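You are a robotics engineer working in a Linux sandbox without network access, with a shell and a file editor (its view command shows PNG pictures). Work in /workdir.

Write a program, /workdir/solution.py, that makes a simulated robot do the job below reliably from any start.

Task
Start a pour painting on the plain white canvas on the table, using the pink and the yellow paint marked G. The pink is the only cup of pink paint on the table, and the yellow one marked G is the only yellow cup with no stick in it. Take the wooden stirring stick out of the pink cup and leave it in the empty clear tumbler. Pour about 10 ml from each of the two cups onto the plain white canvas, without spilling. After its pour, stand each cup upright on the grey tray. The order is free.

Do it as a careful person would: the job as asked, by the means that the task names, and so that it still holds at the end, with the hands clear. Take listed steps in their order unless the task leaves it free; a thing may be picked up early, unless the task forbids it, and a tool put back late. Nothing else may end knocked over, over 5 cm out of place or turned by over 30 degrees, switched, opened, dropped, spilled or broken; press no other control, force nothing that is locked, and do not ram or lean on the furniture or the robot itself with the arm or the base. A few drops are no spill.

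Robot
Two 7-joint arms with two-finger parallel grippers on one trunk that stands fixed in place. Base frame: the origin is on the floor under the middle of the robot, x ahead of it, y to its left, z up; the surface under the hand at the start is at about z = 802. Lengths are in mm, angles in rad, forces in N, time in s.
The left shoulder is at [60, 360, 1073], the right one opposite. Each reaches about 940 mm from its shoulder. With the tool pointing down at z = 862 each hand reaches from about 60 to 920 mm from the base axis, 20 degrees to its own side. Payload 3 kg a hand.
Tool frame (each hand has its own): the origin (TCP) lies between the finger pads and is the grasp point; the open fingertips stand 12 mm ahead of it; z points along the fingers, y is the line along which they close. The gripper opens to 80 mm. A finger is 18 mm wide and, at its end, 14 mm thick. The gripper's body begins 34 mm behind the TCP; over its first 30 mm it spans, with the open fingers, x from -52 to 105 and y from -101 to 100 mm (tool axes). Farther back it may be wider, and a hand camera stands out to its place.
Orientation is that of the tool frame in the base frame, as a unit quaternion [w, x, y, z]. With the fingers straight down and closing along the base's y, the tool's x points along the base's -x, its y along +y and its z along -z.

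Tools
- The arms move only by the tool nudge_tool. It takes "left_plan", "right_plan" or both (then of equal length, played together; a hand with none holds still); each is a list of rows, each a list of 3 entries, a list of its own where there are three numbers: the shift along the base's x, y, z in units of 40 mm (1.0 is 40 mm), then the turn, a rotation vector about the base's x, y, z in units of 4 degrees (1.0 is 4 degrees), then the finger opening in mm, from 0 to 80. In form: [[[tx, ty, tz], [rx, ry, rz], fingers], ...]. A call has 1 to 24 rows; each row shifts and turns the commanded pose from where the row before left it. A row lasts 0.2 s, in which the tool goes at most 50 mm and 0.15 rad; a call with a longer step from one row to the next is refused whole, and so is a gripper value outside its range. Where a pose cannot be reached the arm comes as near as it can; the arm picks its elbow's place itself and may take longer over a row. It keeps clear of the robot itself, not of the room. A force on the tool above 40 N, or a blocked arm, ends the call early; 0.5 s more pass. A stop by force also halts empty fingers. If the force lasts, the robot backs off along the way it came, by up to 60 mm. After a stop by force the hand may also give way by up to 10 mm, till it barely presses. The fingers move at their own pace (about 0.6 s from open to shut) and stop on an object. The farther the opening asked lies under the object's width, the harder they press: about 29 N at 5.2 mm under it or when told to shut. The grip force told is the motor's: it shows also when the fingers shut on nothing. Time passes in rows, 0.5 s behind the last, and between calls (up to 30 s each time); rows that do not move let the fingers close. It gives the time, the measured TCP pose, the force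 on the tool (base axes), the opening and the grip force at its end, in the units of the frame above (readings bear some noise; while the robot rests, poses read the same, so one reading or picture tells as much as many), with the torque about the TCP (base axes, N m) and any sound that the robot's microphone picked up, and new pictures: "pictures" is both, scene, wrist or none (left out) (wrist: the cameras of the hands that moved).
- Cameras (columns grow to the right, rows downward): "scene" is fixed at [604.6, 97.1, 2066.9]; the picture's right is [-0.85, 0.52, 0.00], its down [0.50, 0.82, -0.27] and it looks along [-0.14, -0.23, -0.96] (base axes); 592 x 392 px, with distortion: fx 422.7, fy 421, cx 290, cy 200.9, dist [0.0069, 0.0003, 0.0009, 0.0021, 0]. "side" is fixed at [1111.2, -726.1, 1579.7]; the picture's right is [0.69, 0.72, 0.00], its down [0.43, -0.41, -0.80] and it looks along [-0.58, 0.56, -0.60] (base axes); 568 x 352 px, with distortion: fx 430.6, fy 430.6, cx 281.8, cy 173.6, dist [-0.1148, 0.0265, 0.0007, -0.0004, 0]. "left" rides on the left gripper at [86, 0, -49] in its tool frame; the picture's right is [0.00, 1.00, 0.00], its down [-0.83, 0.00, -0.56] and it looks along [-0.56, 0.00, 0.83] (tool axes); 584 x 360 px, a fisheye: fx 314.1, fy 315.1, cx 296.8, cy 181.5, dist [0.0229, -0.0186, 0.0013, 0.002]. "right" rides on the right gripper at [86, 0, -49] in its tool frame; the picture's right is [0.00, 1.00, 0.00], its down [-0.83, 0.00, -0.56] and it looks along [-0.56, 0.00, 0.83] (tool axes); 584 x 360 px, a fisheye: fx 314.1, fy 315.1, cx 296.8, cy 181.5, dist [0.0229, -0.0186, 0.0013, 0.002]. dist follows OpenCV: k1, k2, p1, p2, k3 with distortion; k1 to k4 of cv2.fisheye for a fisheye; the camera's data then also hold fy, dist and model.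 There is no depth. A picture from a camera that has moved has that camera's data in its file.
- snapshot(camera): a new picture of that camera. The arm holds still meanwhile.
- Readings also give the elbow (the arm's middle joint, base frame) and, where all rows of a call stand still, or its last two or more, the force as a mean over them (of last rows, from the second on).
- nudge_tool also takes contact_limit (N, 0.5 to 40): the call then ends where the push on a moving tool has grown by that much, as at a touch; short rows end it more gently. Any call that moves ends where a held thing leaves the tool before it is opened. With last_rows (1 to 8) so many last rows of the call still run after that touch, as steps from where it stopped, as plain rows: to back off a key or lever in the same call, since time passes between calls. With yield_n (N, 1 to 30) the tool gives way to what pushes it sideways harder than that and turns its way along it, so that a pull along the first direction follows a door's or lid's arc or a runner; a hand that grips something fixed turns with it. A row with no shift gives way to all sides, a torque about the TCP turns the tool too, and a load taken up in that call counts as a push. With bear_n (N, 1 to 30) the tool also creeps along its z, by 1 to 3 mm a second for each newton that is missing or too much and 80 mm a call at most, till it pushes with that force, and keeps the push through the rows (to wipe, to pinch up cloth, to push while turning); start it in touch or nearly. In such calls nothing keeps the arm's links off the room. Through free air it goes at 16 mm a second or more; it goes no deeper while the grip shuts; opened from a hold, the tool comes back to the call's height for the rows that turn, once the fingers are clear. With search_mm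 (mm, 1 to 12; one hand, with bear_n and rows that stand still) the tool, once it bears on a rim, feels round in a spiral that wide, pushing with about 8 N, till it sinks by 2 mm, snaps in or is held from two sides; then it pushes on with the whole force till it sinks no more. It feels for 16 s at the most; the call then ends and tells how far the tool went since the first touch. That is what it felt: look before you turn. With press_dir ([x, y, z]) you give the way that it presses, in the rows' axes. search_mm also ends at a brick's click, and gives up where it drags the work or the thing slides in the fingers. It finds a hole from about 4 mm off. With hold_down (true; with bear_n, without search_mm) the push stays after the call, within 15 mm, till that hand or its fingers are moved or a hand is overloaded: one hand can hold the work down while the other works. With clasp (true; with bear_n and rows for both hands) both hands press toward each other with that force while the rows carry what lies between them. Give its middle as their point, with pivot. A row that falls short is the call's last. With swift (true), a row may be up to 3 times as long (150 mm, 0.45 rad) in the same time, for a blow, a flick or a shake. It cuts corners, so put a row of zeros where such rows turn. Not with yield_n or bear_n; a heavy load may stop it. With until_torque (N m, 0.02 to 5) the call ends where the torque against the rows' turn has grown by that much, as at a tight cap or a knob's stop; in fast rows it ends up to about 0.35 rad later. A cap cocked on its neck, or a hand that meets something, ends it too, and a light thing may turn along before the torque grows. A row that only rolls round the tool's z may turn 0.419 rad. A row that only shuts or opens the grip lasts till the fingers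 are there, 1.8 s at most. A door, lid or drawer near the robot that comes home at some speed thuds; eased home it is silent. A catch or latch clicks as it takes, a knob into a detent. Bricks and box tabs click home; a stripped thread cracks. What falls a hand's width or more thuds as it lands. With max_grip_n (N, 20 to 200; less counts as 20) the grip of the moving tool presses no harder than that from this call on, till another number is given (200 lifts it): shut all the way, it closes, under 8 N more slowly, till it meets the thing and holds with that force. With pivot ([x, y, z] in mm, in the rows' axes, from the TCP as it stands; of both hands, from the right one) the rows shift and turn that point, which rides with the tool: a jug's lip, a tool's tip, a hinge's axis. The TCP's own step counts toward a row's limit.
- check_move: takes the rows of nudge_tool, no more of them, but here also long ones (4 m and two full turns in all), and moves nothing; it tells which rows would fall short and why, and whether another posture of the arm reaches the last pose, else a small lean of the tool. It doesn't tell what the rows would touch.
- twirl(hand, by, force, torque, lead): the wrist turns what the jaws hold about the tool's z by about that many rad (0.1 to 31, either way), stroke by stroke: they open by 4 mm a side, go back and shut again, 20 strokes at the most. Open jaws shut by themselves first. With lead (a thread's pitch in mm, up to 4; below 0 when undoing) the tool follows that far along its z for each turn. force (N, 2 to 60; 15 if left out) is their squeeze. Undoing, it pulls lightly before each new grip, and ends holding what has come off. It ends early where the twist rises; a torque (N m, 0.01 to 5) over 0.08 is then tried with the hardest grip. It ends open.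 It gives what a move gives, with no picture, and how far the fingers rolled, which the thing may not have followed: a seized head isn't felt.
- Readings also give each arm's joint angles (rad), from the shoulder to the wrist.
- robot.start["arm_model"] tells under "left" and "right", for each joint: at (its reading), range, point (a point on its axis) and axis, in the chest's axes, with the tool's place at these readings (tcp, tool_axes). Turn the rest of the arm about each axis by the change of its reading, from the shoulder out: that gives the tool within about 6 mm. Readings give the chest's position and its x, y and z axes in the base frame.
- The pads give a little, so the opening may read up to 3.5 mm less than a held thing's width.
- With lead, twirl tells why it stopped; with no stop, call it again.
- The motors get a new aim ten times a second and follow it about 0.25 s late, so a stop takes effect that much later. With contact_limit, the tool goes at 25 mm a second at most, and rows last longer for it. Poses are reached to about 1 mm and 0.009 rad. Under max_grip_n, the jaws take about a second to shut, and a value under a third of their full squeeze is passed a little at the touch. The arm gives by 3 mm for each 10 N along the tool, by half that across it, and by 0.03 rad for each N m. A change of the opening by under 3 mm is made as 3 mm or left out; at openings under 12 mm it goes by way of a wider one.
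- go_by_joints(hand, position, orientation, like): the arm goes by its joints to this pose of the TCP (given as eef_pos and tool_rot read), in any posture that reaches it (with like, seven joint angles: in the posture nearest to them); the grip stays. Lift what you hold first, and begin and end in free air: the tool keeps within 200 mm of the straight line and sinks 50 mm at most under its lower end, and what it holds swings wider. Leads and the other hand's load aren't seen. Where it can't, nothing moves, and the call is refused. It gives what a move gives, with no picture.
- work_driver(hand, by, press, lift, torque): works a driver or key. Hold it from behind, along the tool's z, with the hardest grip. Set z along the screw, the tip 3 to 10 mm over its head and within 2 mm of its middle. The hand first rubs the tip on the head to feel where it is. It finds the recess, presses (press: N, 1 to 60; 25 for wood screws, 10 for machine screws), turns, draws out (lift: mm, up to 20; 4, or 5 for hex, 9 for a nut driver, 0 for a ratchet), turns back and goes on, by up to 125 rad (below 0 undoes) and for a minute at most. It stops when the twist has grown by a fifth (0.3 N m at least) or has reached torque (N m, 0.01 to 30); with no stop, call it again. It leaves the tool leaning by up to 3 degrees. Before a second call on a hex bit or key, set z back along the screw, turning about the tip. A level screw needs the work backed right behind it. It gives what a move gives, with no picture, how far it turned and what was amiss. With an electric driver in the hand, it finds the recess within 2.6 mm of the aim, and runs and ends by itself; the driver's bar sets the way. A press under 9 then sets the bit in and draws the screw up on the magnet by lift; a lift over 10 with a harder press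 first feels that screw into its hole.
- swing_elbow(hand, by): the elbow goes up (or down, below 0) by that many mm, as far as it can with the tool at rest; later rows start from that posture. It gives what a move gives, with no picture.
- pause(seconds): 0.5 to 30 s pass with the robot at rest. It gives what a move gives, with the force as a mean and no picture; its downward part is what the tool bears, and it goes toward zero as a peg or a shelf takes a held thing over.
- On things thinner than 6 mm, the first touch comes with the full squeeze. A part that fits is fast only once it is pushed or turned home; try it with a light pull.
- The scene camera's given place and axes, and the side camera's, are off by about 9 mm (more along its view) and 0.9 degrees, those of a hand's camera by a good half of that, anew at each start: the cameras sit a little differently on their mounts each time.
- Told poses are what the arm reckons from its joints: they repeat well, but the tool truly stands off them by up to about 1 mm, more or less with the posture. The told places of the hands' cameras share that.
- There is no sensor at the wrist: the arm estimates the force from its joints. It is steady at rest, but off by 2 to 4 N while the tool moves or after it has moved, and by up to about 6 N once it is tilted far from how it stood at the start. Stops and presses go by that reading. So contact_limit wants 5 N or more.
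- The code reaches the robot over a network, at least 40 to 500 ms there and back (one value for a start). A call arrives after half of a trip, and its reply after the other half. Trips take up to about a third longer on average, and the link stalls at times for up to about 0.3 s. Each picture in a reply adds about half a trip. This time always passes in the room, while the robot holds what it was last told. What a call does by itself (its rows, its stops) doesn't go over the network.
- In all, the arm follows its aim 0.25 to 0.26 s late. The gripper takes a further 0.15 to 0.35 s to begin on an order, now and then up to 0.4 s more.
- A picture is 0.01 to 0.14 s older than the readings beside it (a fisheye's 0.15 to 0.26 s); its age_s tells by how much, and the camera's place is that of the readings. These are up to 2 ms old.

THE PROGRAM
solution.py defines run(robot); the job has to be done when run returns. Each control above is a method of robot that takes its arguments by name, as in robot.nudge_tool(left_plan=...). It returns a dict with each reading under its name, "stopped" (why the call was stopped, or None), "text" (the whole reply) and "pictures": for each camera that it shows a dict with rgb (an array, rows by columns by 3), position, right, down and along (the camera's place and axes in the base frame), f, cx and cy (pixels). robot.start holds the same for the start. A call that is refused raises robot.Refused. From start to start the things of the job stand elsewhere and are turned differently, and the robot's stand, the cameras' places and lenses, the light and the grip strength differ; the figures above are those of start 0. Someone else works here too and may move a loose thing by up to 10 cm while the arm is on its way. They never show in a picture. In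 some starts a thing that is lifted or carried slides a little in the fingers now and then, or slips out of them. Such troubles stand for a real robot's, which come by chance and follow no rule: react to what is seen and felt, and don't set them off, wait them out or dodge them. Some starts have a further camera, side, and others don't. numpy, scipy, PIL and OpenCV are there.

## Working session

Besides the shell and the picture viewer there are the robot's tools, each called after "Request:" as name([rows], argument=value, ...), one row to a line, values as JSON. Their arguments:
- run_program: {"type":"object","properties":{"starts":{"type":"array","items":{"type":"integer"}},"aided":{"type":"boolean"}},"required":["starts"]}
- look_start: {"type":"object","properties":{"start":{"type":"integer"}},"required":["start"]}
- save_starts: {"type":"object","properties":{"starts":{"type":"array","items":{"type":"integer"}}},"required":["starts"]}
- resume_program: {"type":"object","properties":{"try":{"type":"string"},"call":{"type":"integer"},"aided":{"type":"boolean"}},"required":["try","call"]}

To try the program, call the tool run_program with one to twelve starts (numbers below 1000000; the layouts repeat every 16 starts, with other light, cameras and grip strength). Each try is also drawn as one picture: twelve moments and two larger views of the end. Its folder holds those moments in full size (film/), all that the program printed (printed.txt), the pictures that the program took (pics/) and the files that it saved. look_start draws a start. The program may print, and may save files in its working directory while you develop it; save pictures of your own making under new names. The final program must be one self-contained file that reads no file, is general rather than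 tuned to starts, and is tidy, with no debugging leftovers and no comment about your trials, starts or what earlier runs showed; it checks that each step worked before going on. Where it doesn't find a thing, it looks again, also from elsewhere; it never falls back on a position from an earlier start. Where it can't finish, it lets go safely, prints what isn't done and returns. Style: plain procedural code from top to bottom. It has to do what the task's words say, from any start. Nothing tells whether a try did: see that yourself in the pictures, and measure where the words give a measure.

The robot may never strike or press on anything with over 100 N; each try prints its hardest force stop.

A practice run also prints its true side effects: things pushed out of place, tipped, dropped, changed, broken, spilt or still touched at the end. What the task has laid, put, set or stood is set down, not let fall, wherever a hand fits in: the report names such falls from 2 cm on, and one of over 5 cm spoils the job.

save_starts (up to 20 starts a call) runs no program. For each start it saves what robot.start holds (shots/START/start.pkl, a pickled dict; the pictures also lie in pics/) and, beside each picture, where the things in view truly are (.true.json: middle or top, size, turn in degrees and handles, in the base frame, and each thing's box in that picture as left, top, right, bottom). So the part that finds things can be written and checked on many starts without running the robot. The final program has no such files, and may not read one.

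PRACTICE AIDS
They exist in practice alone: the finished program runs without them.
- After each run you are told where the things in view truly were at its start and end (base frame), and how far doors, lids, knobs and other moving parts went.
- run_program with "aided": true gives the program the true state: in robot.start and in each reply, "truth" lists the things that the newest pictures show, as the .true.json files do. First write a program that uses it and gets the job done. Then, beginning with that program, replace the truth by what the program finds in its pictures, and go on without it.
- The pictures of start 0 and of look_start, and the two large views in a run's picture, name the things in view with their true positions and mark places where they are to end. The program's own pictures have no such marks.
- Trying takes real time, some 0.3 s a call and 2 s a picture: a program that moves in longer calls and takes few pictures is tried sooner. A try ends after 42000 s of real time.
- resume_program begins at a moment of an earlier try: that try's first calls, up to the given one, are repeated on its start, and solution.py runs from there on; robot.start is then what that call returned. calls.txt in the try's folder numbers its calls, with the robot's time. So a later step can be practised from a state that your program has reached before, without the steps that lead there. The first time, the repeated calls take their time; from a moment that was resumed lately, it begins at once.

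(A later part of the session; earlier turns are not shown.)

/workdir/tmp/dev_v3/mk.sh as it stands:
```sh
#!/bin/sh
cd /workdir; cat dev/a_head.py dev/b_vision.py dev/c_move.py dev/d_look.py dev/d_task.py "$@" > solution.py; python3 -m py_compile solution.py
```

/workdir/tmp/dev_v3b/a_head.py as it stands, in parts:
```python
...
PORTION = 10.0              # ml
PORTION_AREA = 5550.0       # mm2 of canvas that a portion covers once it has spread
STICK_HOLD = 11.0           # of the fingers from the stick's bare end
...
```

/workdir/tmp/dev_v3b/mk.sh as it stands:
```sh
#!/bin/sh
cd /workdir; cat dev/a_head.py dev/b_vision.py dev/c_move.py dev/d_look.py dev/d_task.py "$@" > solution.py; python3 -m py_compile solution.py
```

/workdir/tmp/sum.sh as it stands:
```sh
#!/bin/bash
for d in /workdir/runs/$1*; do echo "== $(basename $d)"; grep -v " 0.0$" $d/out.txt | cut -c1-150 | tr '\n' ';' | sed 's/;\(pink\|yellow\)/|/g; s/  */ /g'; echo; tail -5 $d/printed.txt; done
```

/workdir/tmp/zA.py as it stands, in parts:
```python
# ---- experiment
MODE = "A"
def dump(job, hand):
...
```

Request:
run_program(starts=[21,22,26,28], aided=true)

```text
start 21: the program ran to its end; ended at 553 s after 280 calls; force stops 0; side effects: spilled 19 ml or g; spilled 11 ml, which were soaked up; something was spilt; picture: runs/015_start21/film.png
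truly, at the start (base frame, mm): pink-tipped cup-g stirring stick middle [493.0, -267.0, 853.0], turned -12.0 degrees; plastic tumbler middle [388.0, -491.0, 836.0], turned 121.0 degrees; paint cup middle [509.0, -270.0, 836.0], turned -90.0 degrees; white canvas middle [892.0, -7.0, 868.0], turned -91.0 degrees; drip tray middle [390.0, -10.0, 811.0], turned -90.0 degrees; paint cup middle [505.0, 471.0, 835.0], turned 63.0 degrees; orange-tipped cup-a stirring stick middle [675.0, -361.0, 856.0], turned -108.0 degrees; yellow-tipped cup-a stirring stick middle [685.0, -448.0, 856.0], turned -114.0 degrees; paint cup middle [670.0, -377.0, 837.0], turned -90.0 degrees; paint cup middle [678.0, -463.0, 837.0], turned -90.0 degrees; orange-tipped cup-g stirring stick middle [684.0, 73.0, 856.0], turned 99.0 degrees; yellow-tipped cup-p stirring stick middle [694.0, 249.0, 854.0], turned 36.0 degrees; paint cup middle [681.0, 89.0, 837.0], turned -90.0 degrees; yellow-tipped cup-l stirring stick middle [694.0, -192.0, 854.0], turned -147.0 degrees; paper cup middle [782.0, -378.0, 831.0], turned -80.0 degrees; paint cup middle [682.0, -200.0, 837.0], turned -90.0 degrees
truly, at the end (base frame, mm): pink-tipped cup-g stirring stick middle [375.0, -490.0, 845.0], turned -7.0 degrees; plastic tumbler middle [388.0, -491.0, 836.0], turned 121.0 degrees; paint cup middle [420.0, -91.0, 839.0], turned -124.0 degrees; white canvas middle [892.0, -7.0, 868.0], turned -91.0 degrees; drip tray middle [390.0, -10.0, 811.0], turned -90.0 degrees; paint cup middle [415.0, 70.0, 839.0], turned 56.0 degrees; orange-tipped cup-a stirring stick middle [675.0, -361.0, 856.0], turned -108.0 degrees; yellow-tipped cup-a stirring stick middle [685.0, -448.0, 856.0], turned -114.0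 degrees; orange-tipped cup-p stirring stick middle [710.0, 337.0, 854.0], turned -150.0 degrees; paint cup middle [670.0, -377.0, 837.0], turned -90.0 degrees; plastic tumbler middle [681.0, 410.0, 838.0], turned -90.0 degrees; yellow-tipped cup-p stirring stick middle [694.0, 249.0, 854.0], turned 36.0 degrees; paint cup middle [697.0, 330.0, 837.0], turned -90.0 degrees; paint cup middle [678.0, -463.0, 837.0], turned -90.0 degrees; paint cup middle [706.0, 258.0, 837.0], turned -90.0 degrees; teal-tipped stirring stick middle [784.0, 415.0, 848.0], turned -129.0 degrees

start 22: the program ran to its end; ended at 571 s after 285 calls; force stops 0; side effects: spilled 30 ml, which were soaked up; picture: runs/015_start22/film.png
truly, at the start (base frame, mm): pink-tipped cup-g stirring stick middle [443.0, -267.0, 853.0], turned -12.0 degrees; plastic tumbler middle [388.0, -451.0, 836.0], turned -99.0 degrees; paint cup middle [459.0, -270.0, 836.0], turned -90.0 degrees; white canvas middle [842.0, -7.0, 868.0], turned -91.0 degrees; drip tray middle [310.0, 9.0, 811.0], turned 92.0 degrees; paint cup middle [431.0, 260.0, 835.0], turned -130.0 degrees; orange-tipped cup-g stirring stick middle [634.0, 73.0, 856.0], turned 99.0 degrees; paint cup middle [631.0, 89.0, 837.0], turned -90.0 degrees; orange-tipped cup-l stirring stick middle [616.0, -129.0, 854.0], turned -9.0 degrees; paper cup middle [714.0, 66.0, 831.0], turned -82.0 degrees; orange-tipped cup-a stirring stick middle [625.0, -361.0, 856.0], turned -108.0 degrees; yellow-tipped cup-p stirring stick middle [644.0, 249.0, 854.0], turned 36.0 degrees; paper cup middle [724.0, 138.0, 831.0], turned -58.0 degrees; paint cup middle [631.0, -131.0, 837.0], turned -90.0 degrees; paper cup middle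 [714.0, -91.0, 831.0], turned -75.0 degrees; paint cup middle [620.0, -377.0, 837.0], turned -90.0 degrees
truly, at the end (base frame, mm): pink-tipped cup-g stirring stick middle [375.0, -447.0, 845.0], turned -15.0 degrees; plastic tumbler middle [388.0, -451.0, 836.0], turned -99.0 degrees; paint cup middle [341.0, -69.0, 839.0], turned -116.0 degrees; white canvas middle [842.0, -7.0, 868.0], turned -91.0 degrees; drip tray middle [310.0, 9.0, 811.0], turned 92.0 degrees; paint cup middle [337.0, 92.0, 839.0], turned -99.0 degrees; orange-tipped cup-a stirring stick middle [625.0, -361.0, 856.0], turned -108.0 degrees; orange-tipped cup-p stirring stick middle [660.0, 337.0, 854.0], turned -150.0 degrees; yellow-tipped cup-a stirring stick middle [635.0, -448.0, 856.0], turned -114.0 degrees; paint cup middle [620.0, -377.0, 837.0], turned -90.0 degrees; plastic tumbler middle [631.0, 410.0, 838.0], turned -90.0 degrees; yellow-tipped cup-p stirring stick middle [644.0, 249.0, 854.0], turned 36.0 degrees; paint cup middle [647.0, 330.0, 837.0], turned -90.0 degrees; paint cup middle [628.0, -463.0, 837.0], turned -90.0 degrees; teal-tipped stirring stick middle [734.0, 415.0, 848.0], turned -129.0 degrees; paint cup middle [656.0, 258.0, 837.0], turned -90.0 degrees

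start 26: the program ran to its end; ended at 560 s after 276 calls; force stops 0; side effects: spilled 31 ml, which were soaked up; picture: runs/015_start26/film.png
truly, at the start (base frame, mm): pink-tipped cup-g stirring stick middle [443.0, -267.0, 853.0], turned -12.0 degrees; plastic tumbler middle [320.0, -515.0, 836.0], turned 0.0 degrees; paint cup middle [459.0, -270.0, 836.0], turned -90.0 degrees; white canvas middle [842.0, -7.0, 868.0], turned -91.0 degrees; drip tray middle [340.0, -10.0, 811.0], turned -90.0 degrees; paint cup middle [244.0, 265.0, 835.0], turned -134.0 degrees; orange-tipped cup-a stirring stick middle [625.0, -361.0, 856.0], turned -108.0 degrees; yellow-tipped cup-a stirring stick middle [635.0, -448.0, 856.0], turned -114.0 degrees; paint cup middle [620.0, -377.0, 837.0], turned -90.0 degrees; paint cup middle [628.0, -463.0, 837.0], turned -90.0 degrees; yellow-tipped cup-l stirring stick middle [644.0, -192.0, 854.0], turned -147.0 degrees; orange-tipped cup-g stirring stick middle [634.0, 73.0, 856.0], turned 99.0 degrees; paint cup middle [632.0, -200.0, 837.0], turned -90.0 degrees; paper cup middle [725.0, -313.0, 831.0], turned -90.0 degrees; paint cup middle [631.0, 89.0, 837.0], turned -90.0 degrees; paper cup middle [732.0, -378.0, 831.0], turned -80.0 degrees
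truly, at the end (base frame, mm): pink-tipped cup-g stirring stick middle [307.0, -510.0, 845.0], turned -15.0 degrees; plastic tumbler middle [320.0, -515.0, 836.0], turned 0.0 degrees; paint cup middle [374.0, -92.0, 839.0], turned -122.0 degrees; white canvas middle [842.0, -7.0, 868.0], turned -91.0 degrees; drip tray middle [340.0, -10.0, 811.0], turned -90.0 degrees; paint cup middle [371.0, 70.0, 839.0], turned -104.0 degrees; orange-tipped cup-a stirring stick middle [625.0, -361.0, 856.0], turned -108.0 degrees; orange-tipped cup-p stirring stick middle [660.0, 337.0, 854.0], turned -150.0 degrees; yellow-tipped cup-a stirring stick middle [635.0, -448.0, 856.0], turned -114.0 degrees; paint cup middle [620.0, -377.0, 837.0], turned -90.0 degrees; plastic tumbler middle [631.0, 410.0, 838.0], turned -90.0 degrees; yellow-tipped cup-p stirring stick middle [644.0, 249.0, 854.0], turned 36.0 degrees; paint cup middle [647.0, 330.0, 837.0], turned -90.0 degrees; paint cup middle [628.0, -463.0, 837.0], turned -90.0 degrees; teal-tipped stirring stick middle [734.0, 415.0, 848.0], turned -129.0 degrees; paint cup middle [656.0, 258.0, 837.0], turned -90.0 degrees

start 28: the program ran to its end; ended at 543 s after 276 calls; force stops 0; side effects: spilled 31 ml, which were soaked up; picture: runs/015_start28/film.png
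truly, at the start (base frame, mm): pink-tipped cup-g stirring stick middle [443.0, -317.0, 853.0], turned -12.0 degrees; plastic tumbler middle [317.0, -457.0, 836.0], turned -173.0 degrees; paint cup middle [459.0, -320.0, 836.0], turned -90.0 degrees; white canvas middle [842.0, -57.0, 868.0], turned -91.0 degrees; drip tray middle [340.0, -60.0, 811.0], turned -90.0 degrees; paint cup middle [305.0, 213.0, 835.0], turned -134.0 degrees; orange-tipped cup-a stirring stick middle [625.0, -411.0, 856.0], turned -108.0 degrees; yellow-tipped cup-a stirring stick middle [635.0, -498.0, 856.0], turned -114.0 degrees; paint cup middle [620.0, -427.0, 837.0], turned -90.0 degrees; paint cup middle [628.0, -513.0, 837.0], turned -90.0 degrees; yellow-tipped cup-l stirring stick middle [644.0, -242.0, 854.0], turned -147.0 degrees; paint cup middle [632.0, -250.0, 837.0], turned -90.0 degrees; paper cup middle [732.0, -428.0, 831.0], turned -80.0 degrees; paper cup middle [725.0, -363.0, 831.0], turned -90.0 degrees; orange-tipped cup-l stirring stick middle [616.0, -179.0, 854.0], turned -9.0 degrees; orange-tipped cup-g stirring stick middle [634.0, 23.0, 856.0], turned 99.0 degrees
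truly, at the end (base frame, mm): pink-tipped cup-g stirring stick middle [304.0, -451.0, 845.0], turned -9.0 degrees; plastic tumbler middle [317.0, -457.0, 836.0], turned -173.0 degrees; paint cup middle [376.0, -138.0, 839.0], turned -121.0 degrees; white canvas middle [842.0, -57.0, 868.0], turned -91.0 degrees; drip tray middle [340.0, -60.0, 811.0], turned -90.0 degrees; paint cup middle [368.0, 22.0, 839.0], turned -90.0 degrees; orange-tipped cup-a stirring stick middle [625.0, -411.0, 856.0], turned -108.0 degrees; orange-tipped cup-p stirring stick middle [660.0, 287.0, 854.0], turned -150.0 degrees; plastic tumbler middle [631.0, 360.0, 838.0], turned -90.0 degrees; paint cup middle [620.0, -427.0, 837.0], turned -90.0 degrees; yellow-tipped cup-a stirring stick middle [635.0, -498.0, 856.0], turned -114.0 degrees; yellow-tipped cup-l stirring stick middle [644.0, -242.0, 854.0], turned -147.0 degrees; teal-tipped stirring stick middle [734.0, 365.0, 848.0], turned -129.0 degrees; paint cup middle [647.0, 280.0, 837.0], turned -90.0 degrees; paint cup middle [632.0, -250.0, 837.0], turned -90.0 degrees; plastic tumbler middle [724.0, 353.0, 838.0], turned -90.0 degrees
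```

```bash
cd /workdir && bash tmp/sum.sh 015; sed -i 's/^MODE = "A"/MODE = "B"/' tmp/zA.py; sh dev/mk.sh tmp/zA.py dev/z_log.py
```

```text
== 015_start21
true tray (array([390.9, -9.1, 822. ]), 90.0);true canvas (array([889.8, -7.7, 875.5]), -1.0);stick 0.8 [ 462.7 -260.3 901.3] [ 0.5 -0.1 -0.9];stick 0.88 [ 461.2 -260.9 901. ] [ 0.5 -0.1 -0.8];slant 31.976419163165556 37.0 [ 361.2 -488.9 896.8 0. -6. 173.1];still [(0.65, 1.3)];still [(0.63, 2.0)];down at [ 0.6 -0.1 2.1] [-0.4, 1.1, 0.1];grasp [ 507.5 -269.6 856. -0. 30. 41.3] 35;slab canvas -0.13 0.88 [49.9 7.4 0. ]| 69.0 2.8 1.37| 70.5 2.8 4.04| 72.0 2.8 6.4| 73.5 2.8 8.3| 75.0 1.9 9.61;dump True False;slab tray -0.15 0.71 [ 37.9 -82.1 0. ];slab tray 0.81 0.81 [0.4 0.4 0. ];down at [ 0.3 0.4 -0.1] [0.3, 1.2, 1.2];grasp [505. 471.5 856. 0. 30. 14. ] 47;slab canvas 0.74 0.73 [-0.1 -2.6 0. ]| 75.0 2.8 0.29| 76.5 2.8 3.41| 78.0 2.8 5.85| 79.5 2.8 7.47| 81.0 2.8 9.36| 82.5 0.5 9.69;dump True False;slab tray 0.73 0.74 [2.9 0.4 0. ];down at [-0.1 0.8 2.4] [0.8, -0.7, 1.3];
== 015_start22
true tray (array([310.9, 8.4, 822. ]), 92.0);true canvas (array([842.3, -7.7, 875.5]), -1.0);stick 0.77 [ 413. -259.7 900.3] [ 0.5 -0.1 -0.8];stick 0.86 [ 413.6 -261.2 900.1] [ 0.5 -0.1 -0.8];slant 32.87523429127335 35.5 [ 362.7 -443. 896.8 -0. -6.9 164.7];still [(0.74, 1.3)];still [(0.79, 2.1)];down at [-0.2 -0.7 -0.1] [-0.3, -0.7, 2.3];grasp [ 457.7 -270.4 856. 0. 30. 42.8] 35;slab canvas -0.13 0.86 [-37.6 34.9 0. ]| 75.0 2.8 3.04| 76.5 2.8 5.71| 78.0 2.8 7.74| 79.5 2.6 9.39| 81.0 0.4 9.74;dump True False;slab tray -0.22 0.8 [82.9 35.4 0. ];slab tray 0.77 0.77 [0.4 0.4 0. ];down at [-0.3 0. 2.6] [-0.2, -0.8, 3.4];grasp [431.3 260.8 856. -0. 30. -15. ] 42;slab canvas 0.67 0.67 [-2.6 -2.6 0. ]| 72.0 2.8 1.27| 73.5 2.8 3.56| 75.0 2.8 5.19|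 76.5 2.8 7.2| 78.0 2.8 8.96| 79.5 1.0 9.93;dump True False;slab tray 0.7 0.71 [0.4 0.4 0. ];down at [-0.3 0.4 0.4] [-1.8, -1.4, -0.2];
== 015_start26
true tray (array([340.9, -11.6, 822. ]), 90.0);true canvas (array([842.3, -7.7, 875.5]), -1.0);stick 0.8 [ 412.2 -260.1 901.1] [ 0.5 -0.1 -0.8];stick 0.88 [ 412.9 -261. 901.3] [ 0.5 -0.1 -0.9];slant 31.71370327529885 35.5 [ 311.5 -513.7 903.6 0. -16.7 164. ];still [(0.57, 0.7)];still [(0.73, 0.7)];down at [0. 0.2 0.5] [0.4, 0.5, 1.8];grasp [ 456.9 -269.9 856. 0. 30. 42.7] 35;slab canvas -0.13 0.85 [49.9 -0.1 0. ]| 69.0 2.8 1.44| 70.5 2.8 3.15| 72.0 2.8 5.41| 73.5 2.8 7.73| 75.0 2.7 9.82;dump True False;slab tray -0.17 0.73 [-67.1 -57.1 0. ];slab tray 0.76 0.76 [0.4 0.4 0. ];down at [-0.2 0.4 -0.2] [-0.4, -0.9, -0.3];grasp [245.2 264.8 856. 0. 30. -27.2] 195;slab canvas 0.65 0.65 [-2.6 -2.6 0. ]| 72.0 2.8 0.07| 73.5 2.8 2.47| 75.0 2.8 4.88| 76.5 2.8 6.76| 78.0 2.8 8.78| 79.5 1.2 9.84;dump True False;slab tray 0.71 0.72 [ 0.4 -2.1 0. ];down at [0.3 0.6 0.1] [-3.0, -0.5, 3.2];
== 015_start28
true tray (array([340.9, -61.6, 822. ]), 90.0);true canvas (array([842.3, -57.7, 875.5]), -1.0);stick 0.79 [ 412. -310.8 900.5] [ 0.5 -0.1 -0.8];stick 0.89 [ 411.4 -310.8 900.7] [ 0.5 -0.1 -0.8];slant 32.24762901955525 36.0 [ 308. -457.1 903.6 -0. -17.2 174.1];still [(0.6, 0.6)];still [(0.7, 1.3)];down at [-0.5 0.2 1.6] [1.0, 0.0, 0.3];grasp [ 456.9 -320.6 856. -0. 30. 35.7] 37;slab canvas -0.0 0.82 [-30.1 39.9 0. ]| 69.0 2.8 2.18| 70.5 2.8 4.7| 72.0 2.8 7.32| 73.5 2.8 9.01| 75.0 0.9 9.76;dump True False;slab tray -0.22 0.78 [-57.1 72.9 0. ];slab tray 0.74 0.75 [ 0.4 -2.1 0. ];down at [0.4 0.4 0. ] [1.2, 0.2, 1.2];grasp [305.8 212.7 856. -0. 30. -31.1] 152;slab canvas 0.7 0.73 [-0.1 -0.1 0. ]| 72.0 2.8 1.44| 73.5 2.8 3.32| 75.0 2.8 5.16|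 76.5 2.8 7.21| 78.0 2.8 8.9| 79.5 1.1 9.75;dump True False;slab tray 0.7 0.71 [ 0.4 -4.6 0. ];down at [-0.4 0. -0.1] [-0.3, -0.5, 0.0];
```

Request:
run_program(starts=[21,22,26,28], aided=true)

```text
start 21: the program ran to its end; ended at 410 s after 246 calls; force stops 0; side effects: spilled 29 ml or g; spilled 23 ml, which were soaked up; something was spilt; picture: runs/016_start21/film.png
truly, at the start (base frame, mm): pink-tipped cup-g stirring stick middle [493.0, -267.0, 853.0], turned -12.0 degrees; plastic tumbler middle [388.0, -491.0, 836.0], turned 121.0 degrees; paint cup middle [509.0, -270.0, 836.0], turned -90.0 degrees; white canvas middle [892.0, -7.0, 868.0], turned -91.0 degrees; drip tray middle [390.0, -10.0, 811.0], turned -90.0 degrees; paint cup middle [505.0, 471.0, 835.0], turned 63.0 degrees; orange-tipped cup-a stirring stick middle [675.0, -361.0, 856.0], turned -108.0 degrees; yellow-tipped cup-a stirring stick middle [685.0, -448.0, 856.0], turned -114.0 degrees; paint cup middle [670.0, -377.0, 837.0], turned -90.0 degrees; paint cup middle [678.0, -463.0, 837.0], turned -90.0 degrees; orange-tipped cup-g stirring stick middle [684.0, 73.0, 856.0], turned 99.0 degrees; yellow-tipped cup-p stirring stick middle [694.0, 249.0, 854.0], turned 36.0 degrees; paint cup middle [681.0, 89.0, 837.0], turned -90.0 degrees; yellow-tipped cup-l stirring stick middle [694.0, -192.0, 854.0], turned -147.0 degrees; paper cup middle [782.0, -378.0, 831.0], turned -80.0 degrees; paint cup middle [682.0, -200.0, 837.0], turned -90.0 degrees
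truly, at the end (base frame, mm):

start 22: the program ran to its end; ended at 407 s after 249 calls; force stops 0; side effects: spilled 51 ml, which were soaked up; picture: runs/016_start22/film.png
truly, at the start (base frame, mm): pink-tipped cup-g stirring stick middle [443.0, -267.0, 853.0], turned -12.0 degrees; plastic tumbler middle [388.0, -451.0, 836.0], turned -99.0 degrees; paint cup middle [459.0, -270.0, 836.0], turned -90.0 degrees; white canvas middle [842.0, -7.0, 868.0], turned -91.0 degrees; drip tray middle [310.0, 9.0, 811.0], turned 92.0 degrees; paint cup middle [431.0, 260.0, 835.0], turned -130.0 degrees; orange-tipped cup-g stirring stick middle [634.0, 73.0, 856.0], turned 99.0 degrees; paint cup middle [631.0, 89.0, 837.0], turned -90.0 degrees; orange-tipped cup-l stirring stick middle [616.0, -129.0, 854.0], turned -9.0 degrees; paper cup middle [714.0, 66.0, 831.0], turned -82.0 degrees; orange-tipped cup-a stirring stick middle [625.0, -361.0, 856.0], turned -108.0 degrees; yellow-tipped cup-p stirring stick middle [644.0, 249.0, 854.0], turned 36.0 degrees; paper cup middle [724.0, 138.0, 831.0], turned -58.0 degrees; paint cup middle [631.0, -131.0, 837.0], turned -90.0 degrees; paper cup middle [714.0, -91.0, 831.0], turned -75.0 degrees; paint cup middle [620.0, -377.0, 837.0], turned -90.0 degrees
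truly, at the end (base frame, mm):

start 26: the program ran to its end; ended at 429 s after 250 calls; force stops 0; side effects: spilled 51 ml, which were soaked up; picture: runs/016_start26/film.png
truly, at the start (base frame, mm): pink-tipped cup-g stirring stick middle [443.0, -267.0, 853.0], turned -12.0 degrees; plastic tumbler middle [320.0, -515.0, 836.0], turned 0.0 degrees; paint cup middle [459.0, -270.0, 836.0], turned -90.0 degrees; white canvas middle [842.0, -7.0, 868.0], turned -91.0 degrees; drip tray middle [340.0, -10.0, 811.0], turned -90.0 degrees; paint cup middle [244.0, 265.0, 835.0], turned -134.0 degrees; orange-tipped cup-a stirring stick middle [625.0, -361.0, 856.0], turned -108.0 degrees; yellow-tipped cup-a stirring stick middle [635.0, -448.0, 856.0], turned -114.0 degrees; paint cup middle [620.0, -377.0, 837.0], turned -90.0 degrees; paint cup middle [628.0, -463.0, 837.0], turned -90.0 degrees; yellow-tipped cup-l stirring stick middle [644.0, -192.0, 854.0], turned -147.0 degrees; orange-tipped cup-g stirring stick middle [634.0, 73.0, 856.0], turned 99.0 degrees; paint cup middle [632.0, -200.0, 837.0], turned -90.0 degrees; paper cup middle [725.0, -313.0, 831.0], turned -90.0 degrees; paint cup middle [631.0, 89.0, 837.0], turned -90.0 degrees; paper cup middle [732.0, -378.0, 831.0], turned -80.0 degrees
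truly, at the end (base frame, mm): pink-tipped cup-g stirring stick middle [310.0, -368.0, 801.0], turned -13.0 degrees; plastic tumbler middle [320.0, -515.0, 836.0], turned 0.0 degrees; paint cup middle [374.0, -92.0, 839.0], turned -122.0 degrees; white canvas middle [842.0, -7.0, 868.0], turned -91.0 degrees; drip tray middle [340.0, -10.0, 811.0], turned -90.0 degrees; paint cup middle [370.0, 69.0, 839.0], turned -105.0 degrees; orange-tipped cup-a stirring stick middle [625.0, -361.0, 856.0], turned -108.0 degrees; orange-tipped cup-p stirring stick middle [660.0, 337.0, 854.0], turned -150.0 degrees; yellow-tipped cup-a stirring stick middle [635.0, -448.0, 856.0], turned -114.0 degrees; paint cup middle [620.0, -377.0, 837.0], turned -90.0 degrees; plastic tumbler middle [631.0, 410.0, 838.0], turned -90.0 degrees; yellow-tipped cup-p stirring stick middle [644.0, 249.0, 854.0], turned 36.0 degrees; paint cup middle [647.0, 330.0, 837.0], turned -90.0 degrees; paint cup middle [628.0, -463.0, 837.0], turned -90.0 degrees; teal-tipped stirring stick middle [734.0, 415.0, 848.0], turned -129.0 degrees; paint cup middle [656.0, 258.0, 837.0], turned -90.0 degrees

start 28: the program ran to its end; ended at 407 s after 248 calls; force stops 0; side effects: spilled 51 ml, which were soaked up; picture: runs/016_start28/film.png
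truly, at the start (base frame, mm): pink-tipped cup-g stirring stick middle [443.0, -317.0, 853.0], turned -12.0 degrees; plastic tumbler middle [317.0, -457.0, 836.0], turned -173.0 degrees; paint cup middle [459.0, -320.0, 836.0], turned -90.0 degrees; white canvas middle [842.0, -57.0, 868.0], turned -91.0 degrees; drip tray middle [340.0, -60.0, 811.0], turned -90.0 degrees; paint cup middle [305.0, 213.0, 835.0], turned -134.0 degrees; orange-tipped cup-a stirring stick middle [625.0, -411.0, 856.0], turned -108.0 degrees; yellow-tipped cup-a stirring stick middle [635.0, -498.0, 856.0], turned -114.0 degrees; paint cup middle [620.0, -427.0, 837.0], turned -90.0 degrees; paint cup middle [628.0, -513.0, 837.0], turned -90.0 degrees; yellow-tipped cup-l stirring stick middle [644.0, -242.0, 854.0], turned -147.0 degrees; paint cup middle [632.0, -250.0, 837.0], turned -90.0 degrees; paper cup middle [732.0, -428.0, 831.0], turned -80.0 degrees; paper cup middle [725.0, -363.0, 831.0], turned -90.0 degrees; orange-tipped cup-l stirring stick middle [616.0, -179.0, 854.0], turned -9.0 degrees; orange-tipped cup-g stirring stick middle [634.0, 23.0, 856.0], turned 99.0 degrees
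truly, at the end (base frame, mm): pink-tipped cup-g stirring stick middle [284.0, -364.0, 801.0], turned -8.0 degrees; plastic tumbler middle [317.0, -457.0, 836.0], turned -173.0 degrees; paint cup middle [375.0, -143.0, 839.0], turned -121.0 degrees; white canvas middle [842.0, -57.0, 868.0], turned -91.0 degrees; drip tray middle [340.0, -60.0, 811.0], turned -90.0 degrees; paint cup middle [370.0, 18.0, 839.0], turned -91.0 degrees; orange-tipped cup-a stirring stick middle [625.0, -411.0, 856.0], turned -108.0 degrees; orange-tipped cup-p stirring stick middle [660.0, 287.0, 854.0], turned -150.0 degrees; plastic tumbler middle [631.0, 360.0, 838.0], turned -90.0 degrees; yellow-tipped cup-a stirring stick middle [635.0, -498.0, 856.0], turned -114.0 degrees; paint cup middle [620.0, -427.0, 837.0], turned -90.0 degrees; yellow-tipped cup-l stirring stick middle [644.0, -242.0, 854.0], turned -147.0 degrees; teal-tipped stirring stick middle [734.0, 365.0, 848.0], turned -129.0 degrees; paint cup middle [647.0, 280.0, 837.0], turned -90.0 degrees; paint cup middle [632.0, -250.0, 837.0], turned -90.0 degrees; plastic tumbler middle [724.0, 353.0, 838.0], turned -90.0 degrees
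```

```bash
cd /workdir && bash tmp/sum.sh 016; sed -i 's/PORTION_AREA = 5550.0/PORTION_AREA = 5400.0/' dev/a_head.py; python3 tmp/lg.py 016_start22 30 90; python3 tmp/lg.py 016_start26 36 75
```

```text
== 016_start21
stick 0.78 [ 462. -260.7 901.8] [ 0.5 -0.1 -0.9];stick 0.88 [ 461.8 -261.4 899.5] [ 0.5 -0.1 -0.8];stick 0.2 [ 535.8 -291. 914.7] [-0.1 0.2 -1. ];stick 0.28 [ 537.6 -271.5 917.4] [-0.1 0.1 -1. ];stick 0.28 [ 537.7 -272. 917.4] [-0.1 0.1 -1. ];grasp [ 506.8 -270. 856. -0. 30. 41.3] 36;dump True False;slab tray 0.82 0.81 [0.4 0.4 0. ];down at [0.3 0.3 0.7] [-0.3, 1.7, 1.9];grasp [505.2 471.8 856. -0. 30. 14.1] 47;dump True False;slab tray 0.74 0.74 [-2.1 -2.1 0. ];down at [0.1 0.1 0.3] [1.3, 0.6, 1.7];stick 0.1 [390.8 -92.6 915.7] [ 0.1 0.1 -1. ];lying 0.7696357648819685 [ 292.7 -348.7 803. ] [ 1. -0.2 0. ];stick 0.1 [390.6 -95.7 915. ] [ 0.1 0.2 -1. ];lying 0.7672306951135397 [ 293.3 -348.6 803. ] [ 1. -0.2 0. ];stick 0.1 [392. -92.1 916.6] [ 0.1 0.1 -1. ];lying 0.7632972008238237 [ 292.8 -348.6 803. ] [ 1. -0.2 0. ];stick 0.11 [392.2 -92.6 916.7] [ 0.1 0.1 -1. ];lying 0.7627373803406954 [ 292.4 -348.7 803. ] [ 1. -0.2 0. ];Not done: the stick is not in the tumbler.;
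== 016_start22
stick 0.77 [ 413.2 -259.9 901.3] [ 0.5 -0.1 -0.9];stick 0.86 [ 413.2 -261.1 900.1] [ 0.5 -0.1 -0.8];stick 0.2 [ 487.6 -298.8 907.4] [-0.1 0.4 -0.9];lying 0.7527201684812704 [ 292.1 -332.2 803. ] [ 1. -0.2 0. ];stick 0.19 [ 486.4 -291.3 914.6] [-0.1 0.2 -1. ];lying 0.748062526807189 [ 292. -332.2 803. ] [ 1. -0.2 0. ];stick 0.2 [ 487.1 -291.7 915.4] [-0.1 0.2 -1. ];lying 0.7499247280259927 [ 292.1 -331.9 803. ] [ 1. -0.2 0. ];grasp [ 458. -270. 856. 0. 30. 42.7] 35;dump True False;slab tray 0.78 0.77 [-2.1 2.9 0. ];down at [ 0.8 0.1 -1.1] [-0.5, 0.5, 2.0];grasp [431. 261. 856. -0. 30. -14.9] 42;dump True False;slab tray 0.72 0.72 [0.4 0.4 0. ];down at [-0.1 -0.3 0.1] [-0.1, -0.4, -0.4];stick 0.07 [312.7 -64.5 916.9] [ 0.1 -0.1 -1. ];lying 0.7549476517985264 [ 291.9 -331.6 803. ] [ 1. -0.2 0. ];stick 0.07 [311.9 -73.4 916. ] [ 0.1 0.1 -1. ];lying 0.7524229008704424 [ 291.8 -331.7 803. ] [ 1. -0.2 0. ];stick 0.08 [312.6 -76.6 916.1] [ 0.1 0.1 -1. ];lying 0.7564665836592516 [ 291.8 -331.7 803. ] [ 1. -0.2 0. ];stick 0.08 [313.1 -67.8 917.2] [ 0.1 0.1 -1. ];lying 0.7618337478488684 [ 292. -331.7 803. ] [ 1. -0.2 0. ];Not done: the stick is not in the tumbler.;
== 016_start26
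stick 0.78 [ 412.4 -260.1 901.5] [ 0.5 -0.1 -0.9];stick 0.88 [ 412.4 -260.7 900.3] [ 0.5 -0.1 -0.8];stick 0.19 [ 486.5 -289.4 914.7] [-0.1 0.2 -1. ];lying 0.8031445139398178 [ 255.3 -355.2 803. ] [ 1. -0.2 0. ];stick 0.19 [ 485.5 -293.1 913.5] [-0.1 0.3 -1. ];lying 0.7975423336029053 [ 255.3 -355.3 803. ] [ 1. -0.2 0. ];stick 0.22 [ 490. -301.4 897.8] [-0.5 0.3 -0.8];lying 0.8027938213199377 [ 255.3 -355.4 803. ] [ 1. -0.2 0. ];grasp [ 456.5 -270. 856. 0. 30. 42.8] 35;dump True False;slab tray 0.77 0.78 [0.4 2.9 0. ];down at [-0.5 0.4 0. ] [0.9, 0.1, -0.4];grasp [245. 264.8 856. -0. 30. -27.2] 195;dump True False;slab tray 0.74 0.75 [0.4 0.4 0. ];down at [ 0. -0.1 0.6] [0.1, -1.3, 1.6];stick 0.09 [341.9 -96. 917.2] [ 0.1 0.1 -1. ];lying 0.8044938165694475 [ 254.9 -355.2 803. ] [ 1. -0.2 0. ];stick 0.1 [ 340.5 -104.3 914.5] [ 0.1 0.2 -1. ];lying 0.8061365510026614 [ 254.9 -355.3 803. ] [ 1. -0.2 0. ];stick 0.1 [ 340.7 -103.3 915.3] [ 0.1 0.2 -1. ];lying 0.8034157045185566 [ 255. -355.6 803. ] [ 1. -0.2 0. ];stick 0.09 [339.3 -98.5 914.8] [ 0.2 0.2 -1. ];lying 0.8003592068950336 [ 255.1 -355.5 803. ] [ 1. -0.2 0. ];Not done: the stick is not in the tumbler.;
== 016_start28
stick 0.8 [ 412.6 -310.4 901.5] [ 0.5 -0.1 -0.9];stick 0.89 [ 411.7 -310.6 900. ] [ 0.5 -0.1 -0.8];stick 0.23 [ 485.8 -349.1 909.4] [-0.4 0.1 -0.9];stick 0.19 [ 485.2 -347.7 912.7] [-0.1 0.3 -1. ];lying 0.8016094714403152 [ 228. -357.1 803. ] [ 1. -0.1 0. ];stick 0.21 [ 486.5 -353.3 906.4] [-0.4 0.2 -0.9];grasp [ 457.2 -320.2 856. -0. 30. 35.6] 37;dump True False;slab tray 0.78 0.78 [0.4 2.9 0. ];down at [ 0.8 0.2 -0.1] [0.4, -0.6, 1.1];grasp [305.8 212.2 856. -0. 30. -30.9] 153;dump True False;slab tray 0.73 0.72 [ 0.4 -2.1 0. ];down at [ 0.2 -0.6 0.5] [-0.9, 0.5, 0.9];stick 0.09 [ 343.2 -145. 916.5] [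 0.1 0.1 -1. ];lying 0.8127465583384037 [ 227.7 -356.9 803. ] [ 1. -0.1 0. ];stick 0.1 [ 343.7 -149.5 916.5] [ 0.1 0.1 -1. ];lying 0.8063263166695833 [ 227.9 -357.4 803. ] [ 1. -0.1 0. ];stick 0.09 [ 344.4 -148.8 917.1] [ 0.1 0.1 -1. ];lying 0.8062462831536928 [ 228. -357.1 803. ] [ 1. -0.1 0. ];stick 0.11 [ 341.9 -150.6 914.8] [ 0.1 0.2 -1. ];lying 0.8148842317362627 [ 228.4 -357.3 803. ] [ 1. -0.1 0. ];Not done: the stick is not in the tumbler.;
30 nudge set_grip<close_on<take_leaning_stick<move_stick< t=55.5 r n=3 [ 419.1 -262.3  891.3] w=8.7 F=[-0.8 -1.1  2.6]
31 nudge move<rise<move_stick<work                        t=57.4 r n=6 [ 418.9 -262.8 1001. ] w=8.7 F=[ 0.4  0.9 -1.2]
32 nudge move<leave_stick<move_stick<work                 t=59.1 r n=5 [ 400.2 -355.7 1001. ] w=8.7 F=[0.1 2.  1.7]
33 nudge set_grip<leave_stick<move_stick<work             t=60.8 r n=3 [ 400.3 -355.6 1001. ] w=19.8 F=[0.2 1.9 1.8]
34 nudge set_grip<leave_stick<move_stick<work             t=62.5 r n=3 [ 400.3 -355.6 1001. ] w=0.0 F=[0.2 2.  1.8]
35 check can_reach<choose<leave_stick<leave_stick<move_st every row is in reach
36 nudge move<leave_stick<leave_stick<move_stick<work     t=64.6 r n=6 [ 362.6 -443.4 1000.5] w=0.0 F=[-0.4  0.1  1.7]
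37 nudge move<from_above<look_at<move_stick<work          t=67.9 r n=13 [ 397.5 -452.7  997.4] w=79.7 F=[-1.5  0.2  2.9]
38 nudge move<from_above<look_at<move_stick<work          t=71.2 r n=13 [ 433.2 -462.5  993.7] w=79.7 F=[-1.2 -0.1  0.9]
39 nudge take_view<from_above<look_at<move_stick<work     t=72.1 r n=1 [ 433.2 -462.4  993.7] w=79.7 F=[-1.1  0.   0.9]
40 snaps take_view<from_above<look_at<move_stick<work     PIC
41 nudge move<rise<rise_to_turn<look_at<take_leaning_stic t=73.7 r n=3 [ 432.9 -462.4 1000.6] w=79.7 F=[ 0.4  0.6 -0.7]
42 nudge move<from_above<look_at<take_leaning_stick<move_ t=76.0 r n=7 [ 500.8 -261.8  991.7] w=79.7 F=[-0.7 -1.9  1.7]
43 nudge take_view<from_above<look_at<take_leaning_stick< t=76.9 r n=1 [ 500.7 -261.9  991.8] w=79.7 F=[-0.8 -1.9  1.7]
44 snaps take_view<from_above<look_at<take_leaning_stick< PIC
45 nudge move<take_lying_stick<move_stick<work            t=79.2 r n=6 [ 446.9 -356.5 1112.6] w=79.7 F=[ 0.7 -0.8  0.2]
46 nudge take_view<take_lying_stick<move_stick<work       t=80.1 r n=1 [ 447.2 -356.2 1112.3] w=79.7 F=[ 0.8 -0.8  0.1]
47 snaps take_view<take_lying_stick<move_stick<work       PIC
48 nudge move<take_lying_stick<move_stick<work            t=82.4 r n=6 [ 389.3 -341.5  952.9] w=79.7 F=[ 0.7 -0.6  2.7]
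49 nudge take_view<take_lying_stick<move_stick<work       t=83.3 r n=1 [ 389.3 -341.6  953.2] w=79.7 F=[ 0.6 -0.7  2.6]
50 snaps take_view<take_lying_stick<move_stick<work       PIC
51 check can_reach<choose<take_lying_stick<move_stick<wor right hand would fall short: row 6, 7, 8, 9 (row 6: the arm would meet the robot's body; short by 9.
52 check can_reach<choose<take_lying_stick<move_stick<wor right hand would fall short: row 3, 4, 5 (row 3: joint 2, 4 at its end (1 is at the shoulder); short
53 check can_reach<choose<take_lying_stick<move_stick<wor right hand would fall short: row 3, 4 (row 3: joint 2, 4 at its end (1 is at the shoulder); short by
54 nudge move<rise<rise_to_turn<look_at<move_stick<work   t=85.8 r n=4 [ 389.4 -341.8 1000.1] w=79.7 F=[-0.5 -0.4  1.6]
55 nudge move<from_above<look_at<move_stick<work          t=87.5 r n=5 [ 431.9 -462.7  992.9] w=79.7 F=[-1.2  0.8  1.3]
56 nudge take_view<from_above<look_at<move_stick<work     t=88.4 r n=1 [ 431.8 -462.2  992.9] w=79.7 F=[-1.2  0.5  1.2]
57 snaps take_view<from_above<look_at<move_stick<work     PIC
58 nudge move<rise<rise_to_turn<look_at<take_leaning_stic t=90.0 r n=3 [ 431.7 -462.1 1000.6] w=79.7 F=[-0.7 -0.6  0.1]
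59 nudge move<from_above<look_at<take_leaning_stick<move_ t=92.1 r n=7 [ 501.2 -259.7  992. ] w=79.7 F=[-0.5 -1.5  2.3]
60 nudge take_view<from_above<look_at<take_leaning_stick< t=93.0 r n=1 [ 501.1 -260.1  992.2] w=79.7 F=[-0.4 -1.5  2.3]
61 snaps take_view<from_above<look_at<take_leaning_stick< PIC
62 nudge move<take_lying_stick<move_stick<work            t=95.3 r n=6 [ 447.1 -356.3 1112.6] w=79.7 F=[-0.5  1.1  0.9]
63 nudge take_view<take_lying_stick<move_stick<work       t=96.2 r n=1 [ 447.3 -355.9 1112.6] w=79.7 F=[-0.7  1.   0.5]
64 snaps take_view<take_lying_stick<move_stick<work       PIC
65 nudge move<take_lying_stick<move_stick<work            t=98.5 r n=6 [ 389.4 -341.7  952.2] w=79.7 F=[ 0.6 -0.1  4.2]
66 nudge take_view<take_lying_stick<move_stick<work       t=99.4 r n=1 [ 389.4 -341.8  952.4] w=79.7 F=[ 0.6 -0.1  3.9]
67 snaps take_view<take_lying_stick<move_stick<work       PIC
68 check can_reach<choose<take_lying_stick<move_stick<wor right hand would fall short: row 6, 7, 8, 9 (row 6: the arm would meet the robot's body; short by 9.
69 check can_reach<choose<take_lying_stick<move_stick<wor right hand would fall short: row 3, 4, 5 (row 3: joint 2, 4 at its end (1 is at the shoulder); short
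70 check can_reach<choose<take_lying_stick<move_stick<wor right hand would fall short: row 3, 4 (row 3: joint 2, 4 at its end (1 is at the shoulder); short by
71 nudge move<rise<rise_to_turn<look_at<move_stick<work   t=101.9 r n=4 [ 388.4 -341.9 1000.8] w=79.7 F=[-0.4  0.3  1.1]
72 nudge move<from_above<look_at<move_stick<work          t=103.6 r n=5 [ 431.5 -462.7  992. ] w=79.7 F=[-1.8  1.7  1.7]
73 nudge take_view<from_above<look_at<move_stick<work     t=104.5 r n=1 [ 431.6 -462.7  992.1] w=79.7 F=[-1.8  1.7  1.6]
74 snaps take_view<from_above<look_at<move_stick<work     PIC
75 nudge move<rise<rise_to_turn<look_at<take_leaning_stic t=106.1 r n=3 [ 431.6 -462.5 1000.7] w=79.7 F=[-1.5  0.5  0.8]
76 nudge move<from_above<look_at<take_leaning_stick<move_ t=108.2 r n=7 [ 501.  -259.8  992.3] w=79.7 F=[ 0.1 -2.1  2. ]
77 nudge take_view<from_above<look_at<take_leaning_stick< t=109.1 r n=1 [ 501.1 -260.2  992.1] w=79.7 F=[ 0.2 -1.7  1.7]
78 snaps take_view<from_above<look_at<take_leaning_stick< PIC
79 nudge move<take_lying_stick<move_stick<work            t=111.4 r n=6 [ 447.3 -356.1 1112.7] w=79.7 F=[1.  0.7 1.4]
80 nudge take_view<take_lying_stick<move_stick<work       t=112.3 r n=1 [ 447.3 -355.9 1112.4] w=79.7 F=[1.1 0.5 1.7]
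81 snaps take_view<take_lying_stick<move_stick<work       PIC
82 nudge move<take_lying_stick<move_stick<work            t=114.6 r n=6 [ 388.9 -341.4  952.3] w=79.7 F=[0.3 1.1 2.7]
83 nudge take_view<take_lying_stick<move_stick<work       t=115.5 r n=1 [ 389.  -341.6  952.5] w=79.7 F=[0.4 1.  2.4]
84 snaps take_view<take_lying_stick<move_stick<work       PIC
85 check can_reach<choose<take_lying_stick<move_stick<wor right hand would fall short: row 6, 7, 8, 9 (row 6: the arm would meet the robot's body; short by 9.
86 check can_reach<choose<take_lying_stick<move_stick<wor right hand would fall short: row 3, 4, 5 (row 3: joint 2, 4 at its end (1 is at the shoulder); short
87 check can_reach<choose<take_lying_stick<move_stick<wor right hand would fall short: row 3, 4 (row 3: joint 2, 4 at its end (1 is at the shoulder); short by
88 nudge move<rise<rise_to_turn<look_at<move_stick<work   t=118.0 r n=4 [ 388.9 -341.9 1001.2] w=79.7 F=[ 0.5 -0.7  0.1]
89 nudge move<from_above<look_at<move_stick<work          t=119.7 r n=5 [ 431.7 -463.   991.7] w=79.7 F=[-1.5  1.6  2.6]
90 nudge take_view<from_above<look_at<move_stick<work     t=120.6 r n=1 [ 431.6 -462.5  991.9] w=79.7 F=[-1.4  1.3  2.6]
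36 nudge move<leave_stick<leave_stick<move_stick<work     t=68.7 r n=7 [ 311.1 -513.3 1001.2] w=0.0 F=[-0.2  0.2  0.7]
37 nudge move<rise<rise_to_turn<look_at<move_stick<work   t=70.6 r n=6 [ 310.7 -512.8 1100.9] w=0.0 F=[ 0.2 -0.1  0.7]
38 nudge move<from_above<look_at<move_stick<work          t=74.1 r n=14 [ 334.5 -525.5 1046.4] w=79.7 F=[-0.8  0.3 -0.6]
39 nudge move<from_above<look_at<move_stick<work          t=77.6 r n=14 [ 358.2 -538.9  992. ] w=79.7 F=[ 0.3 -1.7  0.2]
40 nudge take_view<from_above<look_at<move_stick<work     t=78.5 r n=1 [ 358.  -538.8  992. ] w=79.7 F=[ 0.1 -1.8  0.2]
41 snaps take_view<from_above<look_at<move_stick<work     PIC
42 nudge move<rise<rise_to_turn<look_at<take_leaning_stic t=80.2 r n=3 [ 357.8 -538.9 1001.1] w=79.7 F=[ 0.1 -1.3 -0.1]
43 nudge move<from_above<look_at<take_leaning_stick<move_ t=82.7 r n=9 [ 500.  -260.7  991.8] w=79.7 F=[0.2 0.3 0.6]
44 nudge take_view<from_above<look_at<take_leaning_stick< t=83.6 r n=1 [ 500.  -261.   991.8] w=79.7 F=[0.2 0.2 0.3]
45 snaps take_view<from_above<look_at<take_leaning_stick< PIC
46 nudge move<take_lying_stick<move_stick<work            t=86.1 r n=7 [ 412.8 -392.5 1113.3] w=79.7 F=[ 0.4 -0.2  0.1]
47 nudge take_view<take_lying_stick<move_stick<work       t=87.0 r n=1 [ 412.9 -392.1 1113.1] w=79.7 F=[0.3 0.  0. ]
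48 snaps take_view<take_lying_stick<move_stick<work       PIC
49 nudge move<take_lying_stick<move_stick<work            t=89.4 r n=6 [ 352.9 -370.4  951.3] w=79.7 F=[ 1.1 -1.4  1.2]
50 nudge take_view<take_lying_stick<move_stick<work       t=90.3 r n=1 [ 352.8 -370.5  951.6] w=79.7 F=[ 1.1 -1.7  1.1]
51 snaps take_view<take_lying_stick<move_stick<work       PIC
52 check can_reach<choose<take_lying_stick<move_stick<wor right hand would fall short: row 5, 6, 7, 8, 9 (row 5: the arm would meet the robot's body; short by
53 check can_reach<choose<take_lying_stick<move_stick<wor right hand would fall short: row 2, 3, 4 (row 2: the arm would meet the robot's body; short by 8.0 m
54 check can_reach<choose<take_lying_stick<move_stick<wor right hand would fall short: row 3, 4, 5 (row 3: joint 2, 4 at its end (1 is at the shoulder); short
55 nudge move<rise<rise_to_turn<look_at<move_stick<work   t=93.5 r n=7 [ 352.  -370.3 1100.8] w=79.7 F=[-0.3 -0.9  0.4]
56 nudge move<from_above<look_at<move_stick<work          t=95.6 r n=7 [ 358.4 -538.1  992.2] w=79.7 F=[-0.6 -0.8 -0.1]
57 nudge take_view<from_above<look_at<move_stick<work     t=96.5 r n=1 [ 358.3 -537.9  992.2] w=79.7 F=[ 0.2 -0.9 -0.1]
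58 snaps take_view<from_above<look_at<move_stick<work     PIC
59 nudge move<rise<rise_to_turn<look_at<take_leaning_stic t=98.2 r n=3 [ 358.1 -537.9 1001.4] w=79.7 F=[-0.6 -0.6 -0.5]
60 nudge move<from_above<look_at<take_leaning_stick<move_ t=100.7 r n=9 [ 500.2 -260.9  992. ] w=79.7 F=[ 1.2 -0.1 -0.1]
61 nudge take_view<from_above<look_at<take_leaning_stick< t=101.6 r n=1 [ 500.  -260.9  992.4] w=79.7 F=[ 0.9 -0.1  0.4]
62 snaps take_view<from_above<look_at<take_leaning_stick< PIC
63 nudge move<take_lying_stick<move_stick<work            t=104.1 r n=7 [ 412.9 -393.  1112.4] w=79.7 F=[ 1.8  0.3 -1.1]
64 nudge take_view<take_lying_stick<move_stick<work       t=105.0 r n=1 [ 412.9 -393.1 1112.4] w=79.7 F=[ 1.6  0.6 -0.4]
65 snaps take_view<take_lying_stick<move_stick<work       PIC
66 nudge move<take_lying_stick<move_stick<work            t=107.4 r n=6 [ 352.1 -369.6  952. ] w=79.7 F=[ 1.  -0.5  0.9]
67 nudge take_view<take_lying_stick<move_stick<work       t=108.3 r n=1 [ 352.  -369.8  952.4] w=79.7 F=[ 0.9 -0.6  0.5]
68 snaps take_view<take_lying_stick<move_stick<work       PIC
69 check can_reach<choose<take_lying_stick<move_stick<wor right hand would fall short: row 5, 6, 7, 8, 9 (row 5: the arm would meet the robot's body; short by
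70 check can_reach<choose<take_lying_stick<move_stick<wor right hand would fall short: row 2, 3, 4 (row 2: the arm would meet the robot's body; short by 7.0 m
71 check can_reach<choose<take_lying_stick<move_stick<wor right hand would fall short: row 3, 4, 5 (row 3: joint 2, 4 at its end (1 is at the shoulder); short
72 nudge move<rise<rise_to_turn<look_at<move_stick<work   t=111.4 r n=7 [ 352.1 -370.  1101.1] w=79.7 F=[ 0.9 -1.5  0.6]
73 nudge move<from_above<look_at<move_stick<work          t=113.5 r n=7 [ 357.8 -538.7  991.7] w=79.7 F=[-1.  -0.3  0.2]
74 nudge take_view<from_above<look_at<move_stick<work     t=114.4 r n=1 [ 357.8 -538.2  991.8] w=79.7 F=[-1.1 -0.4  0.2]
75 snaps take_view<from_above<look_at<move_stick<work     PIC
```

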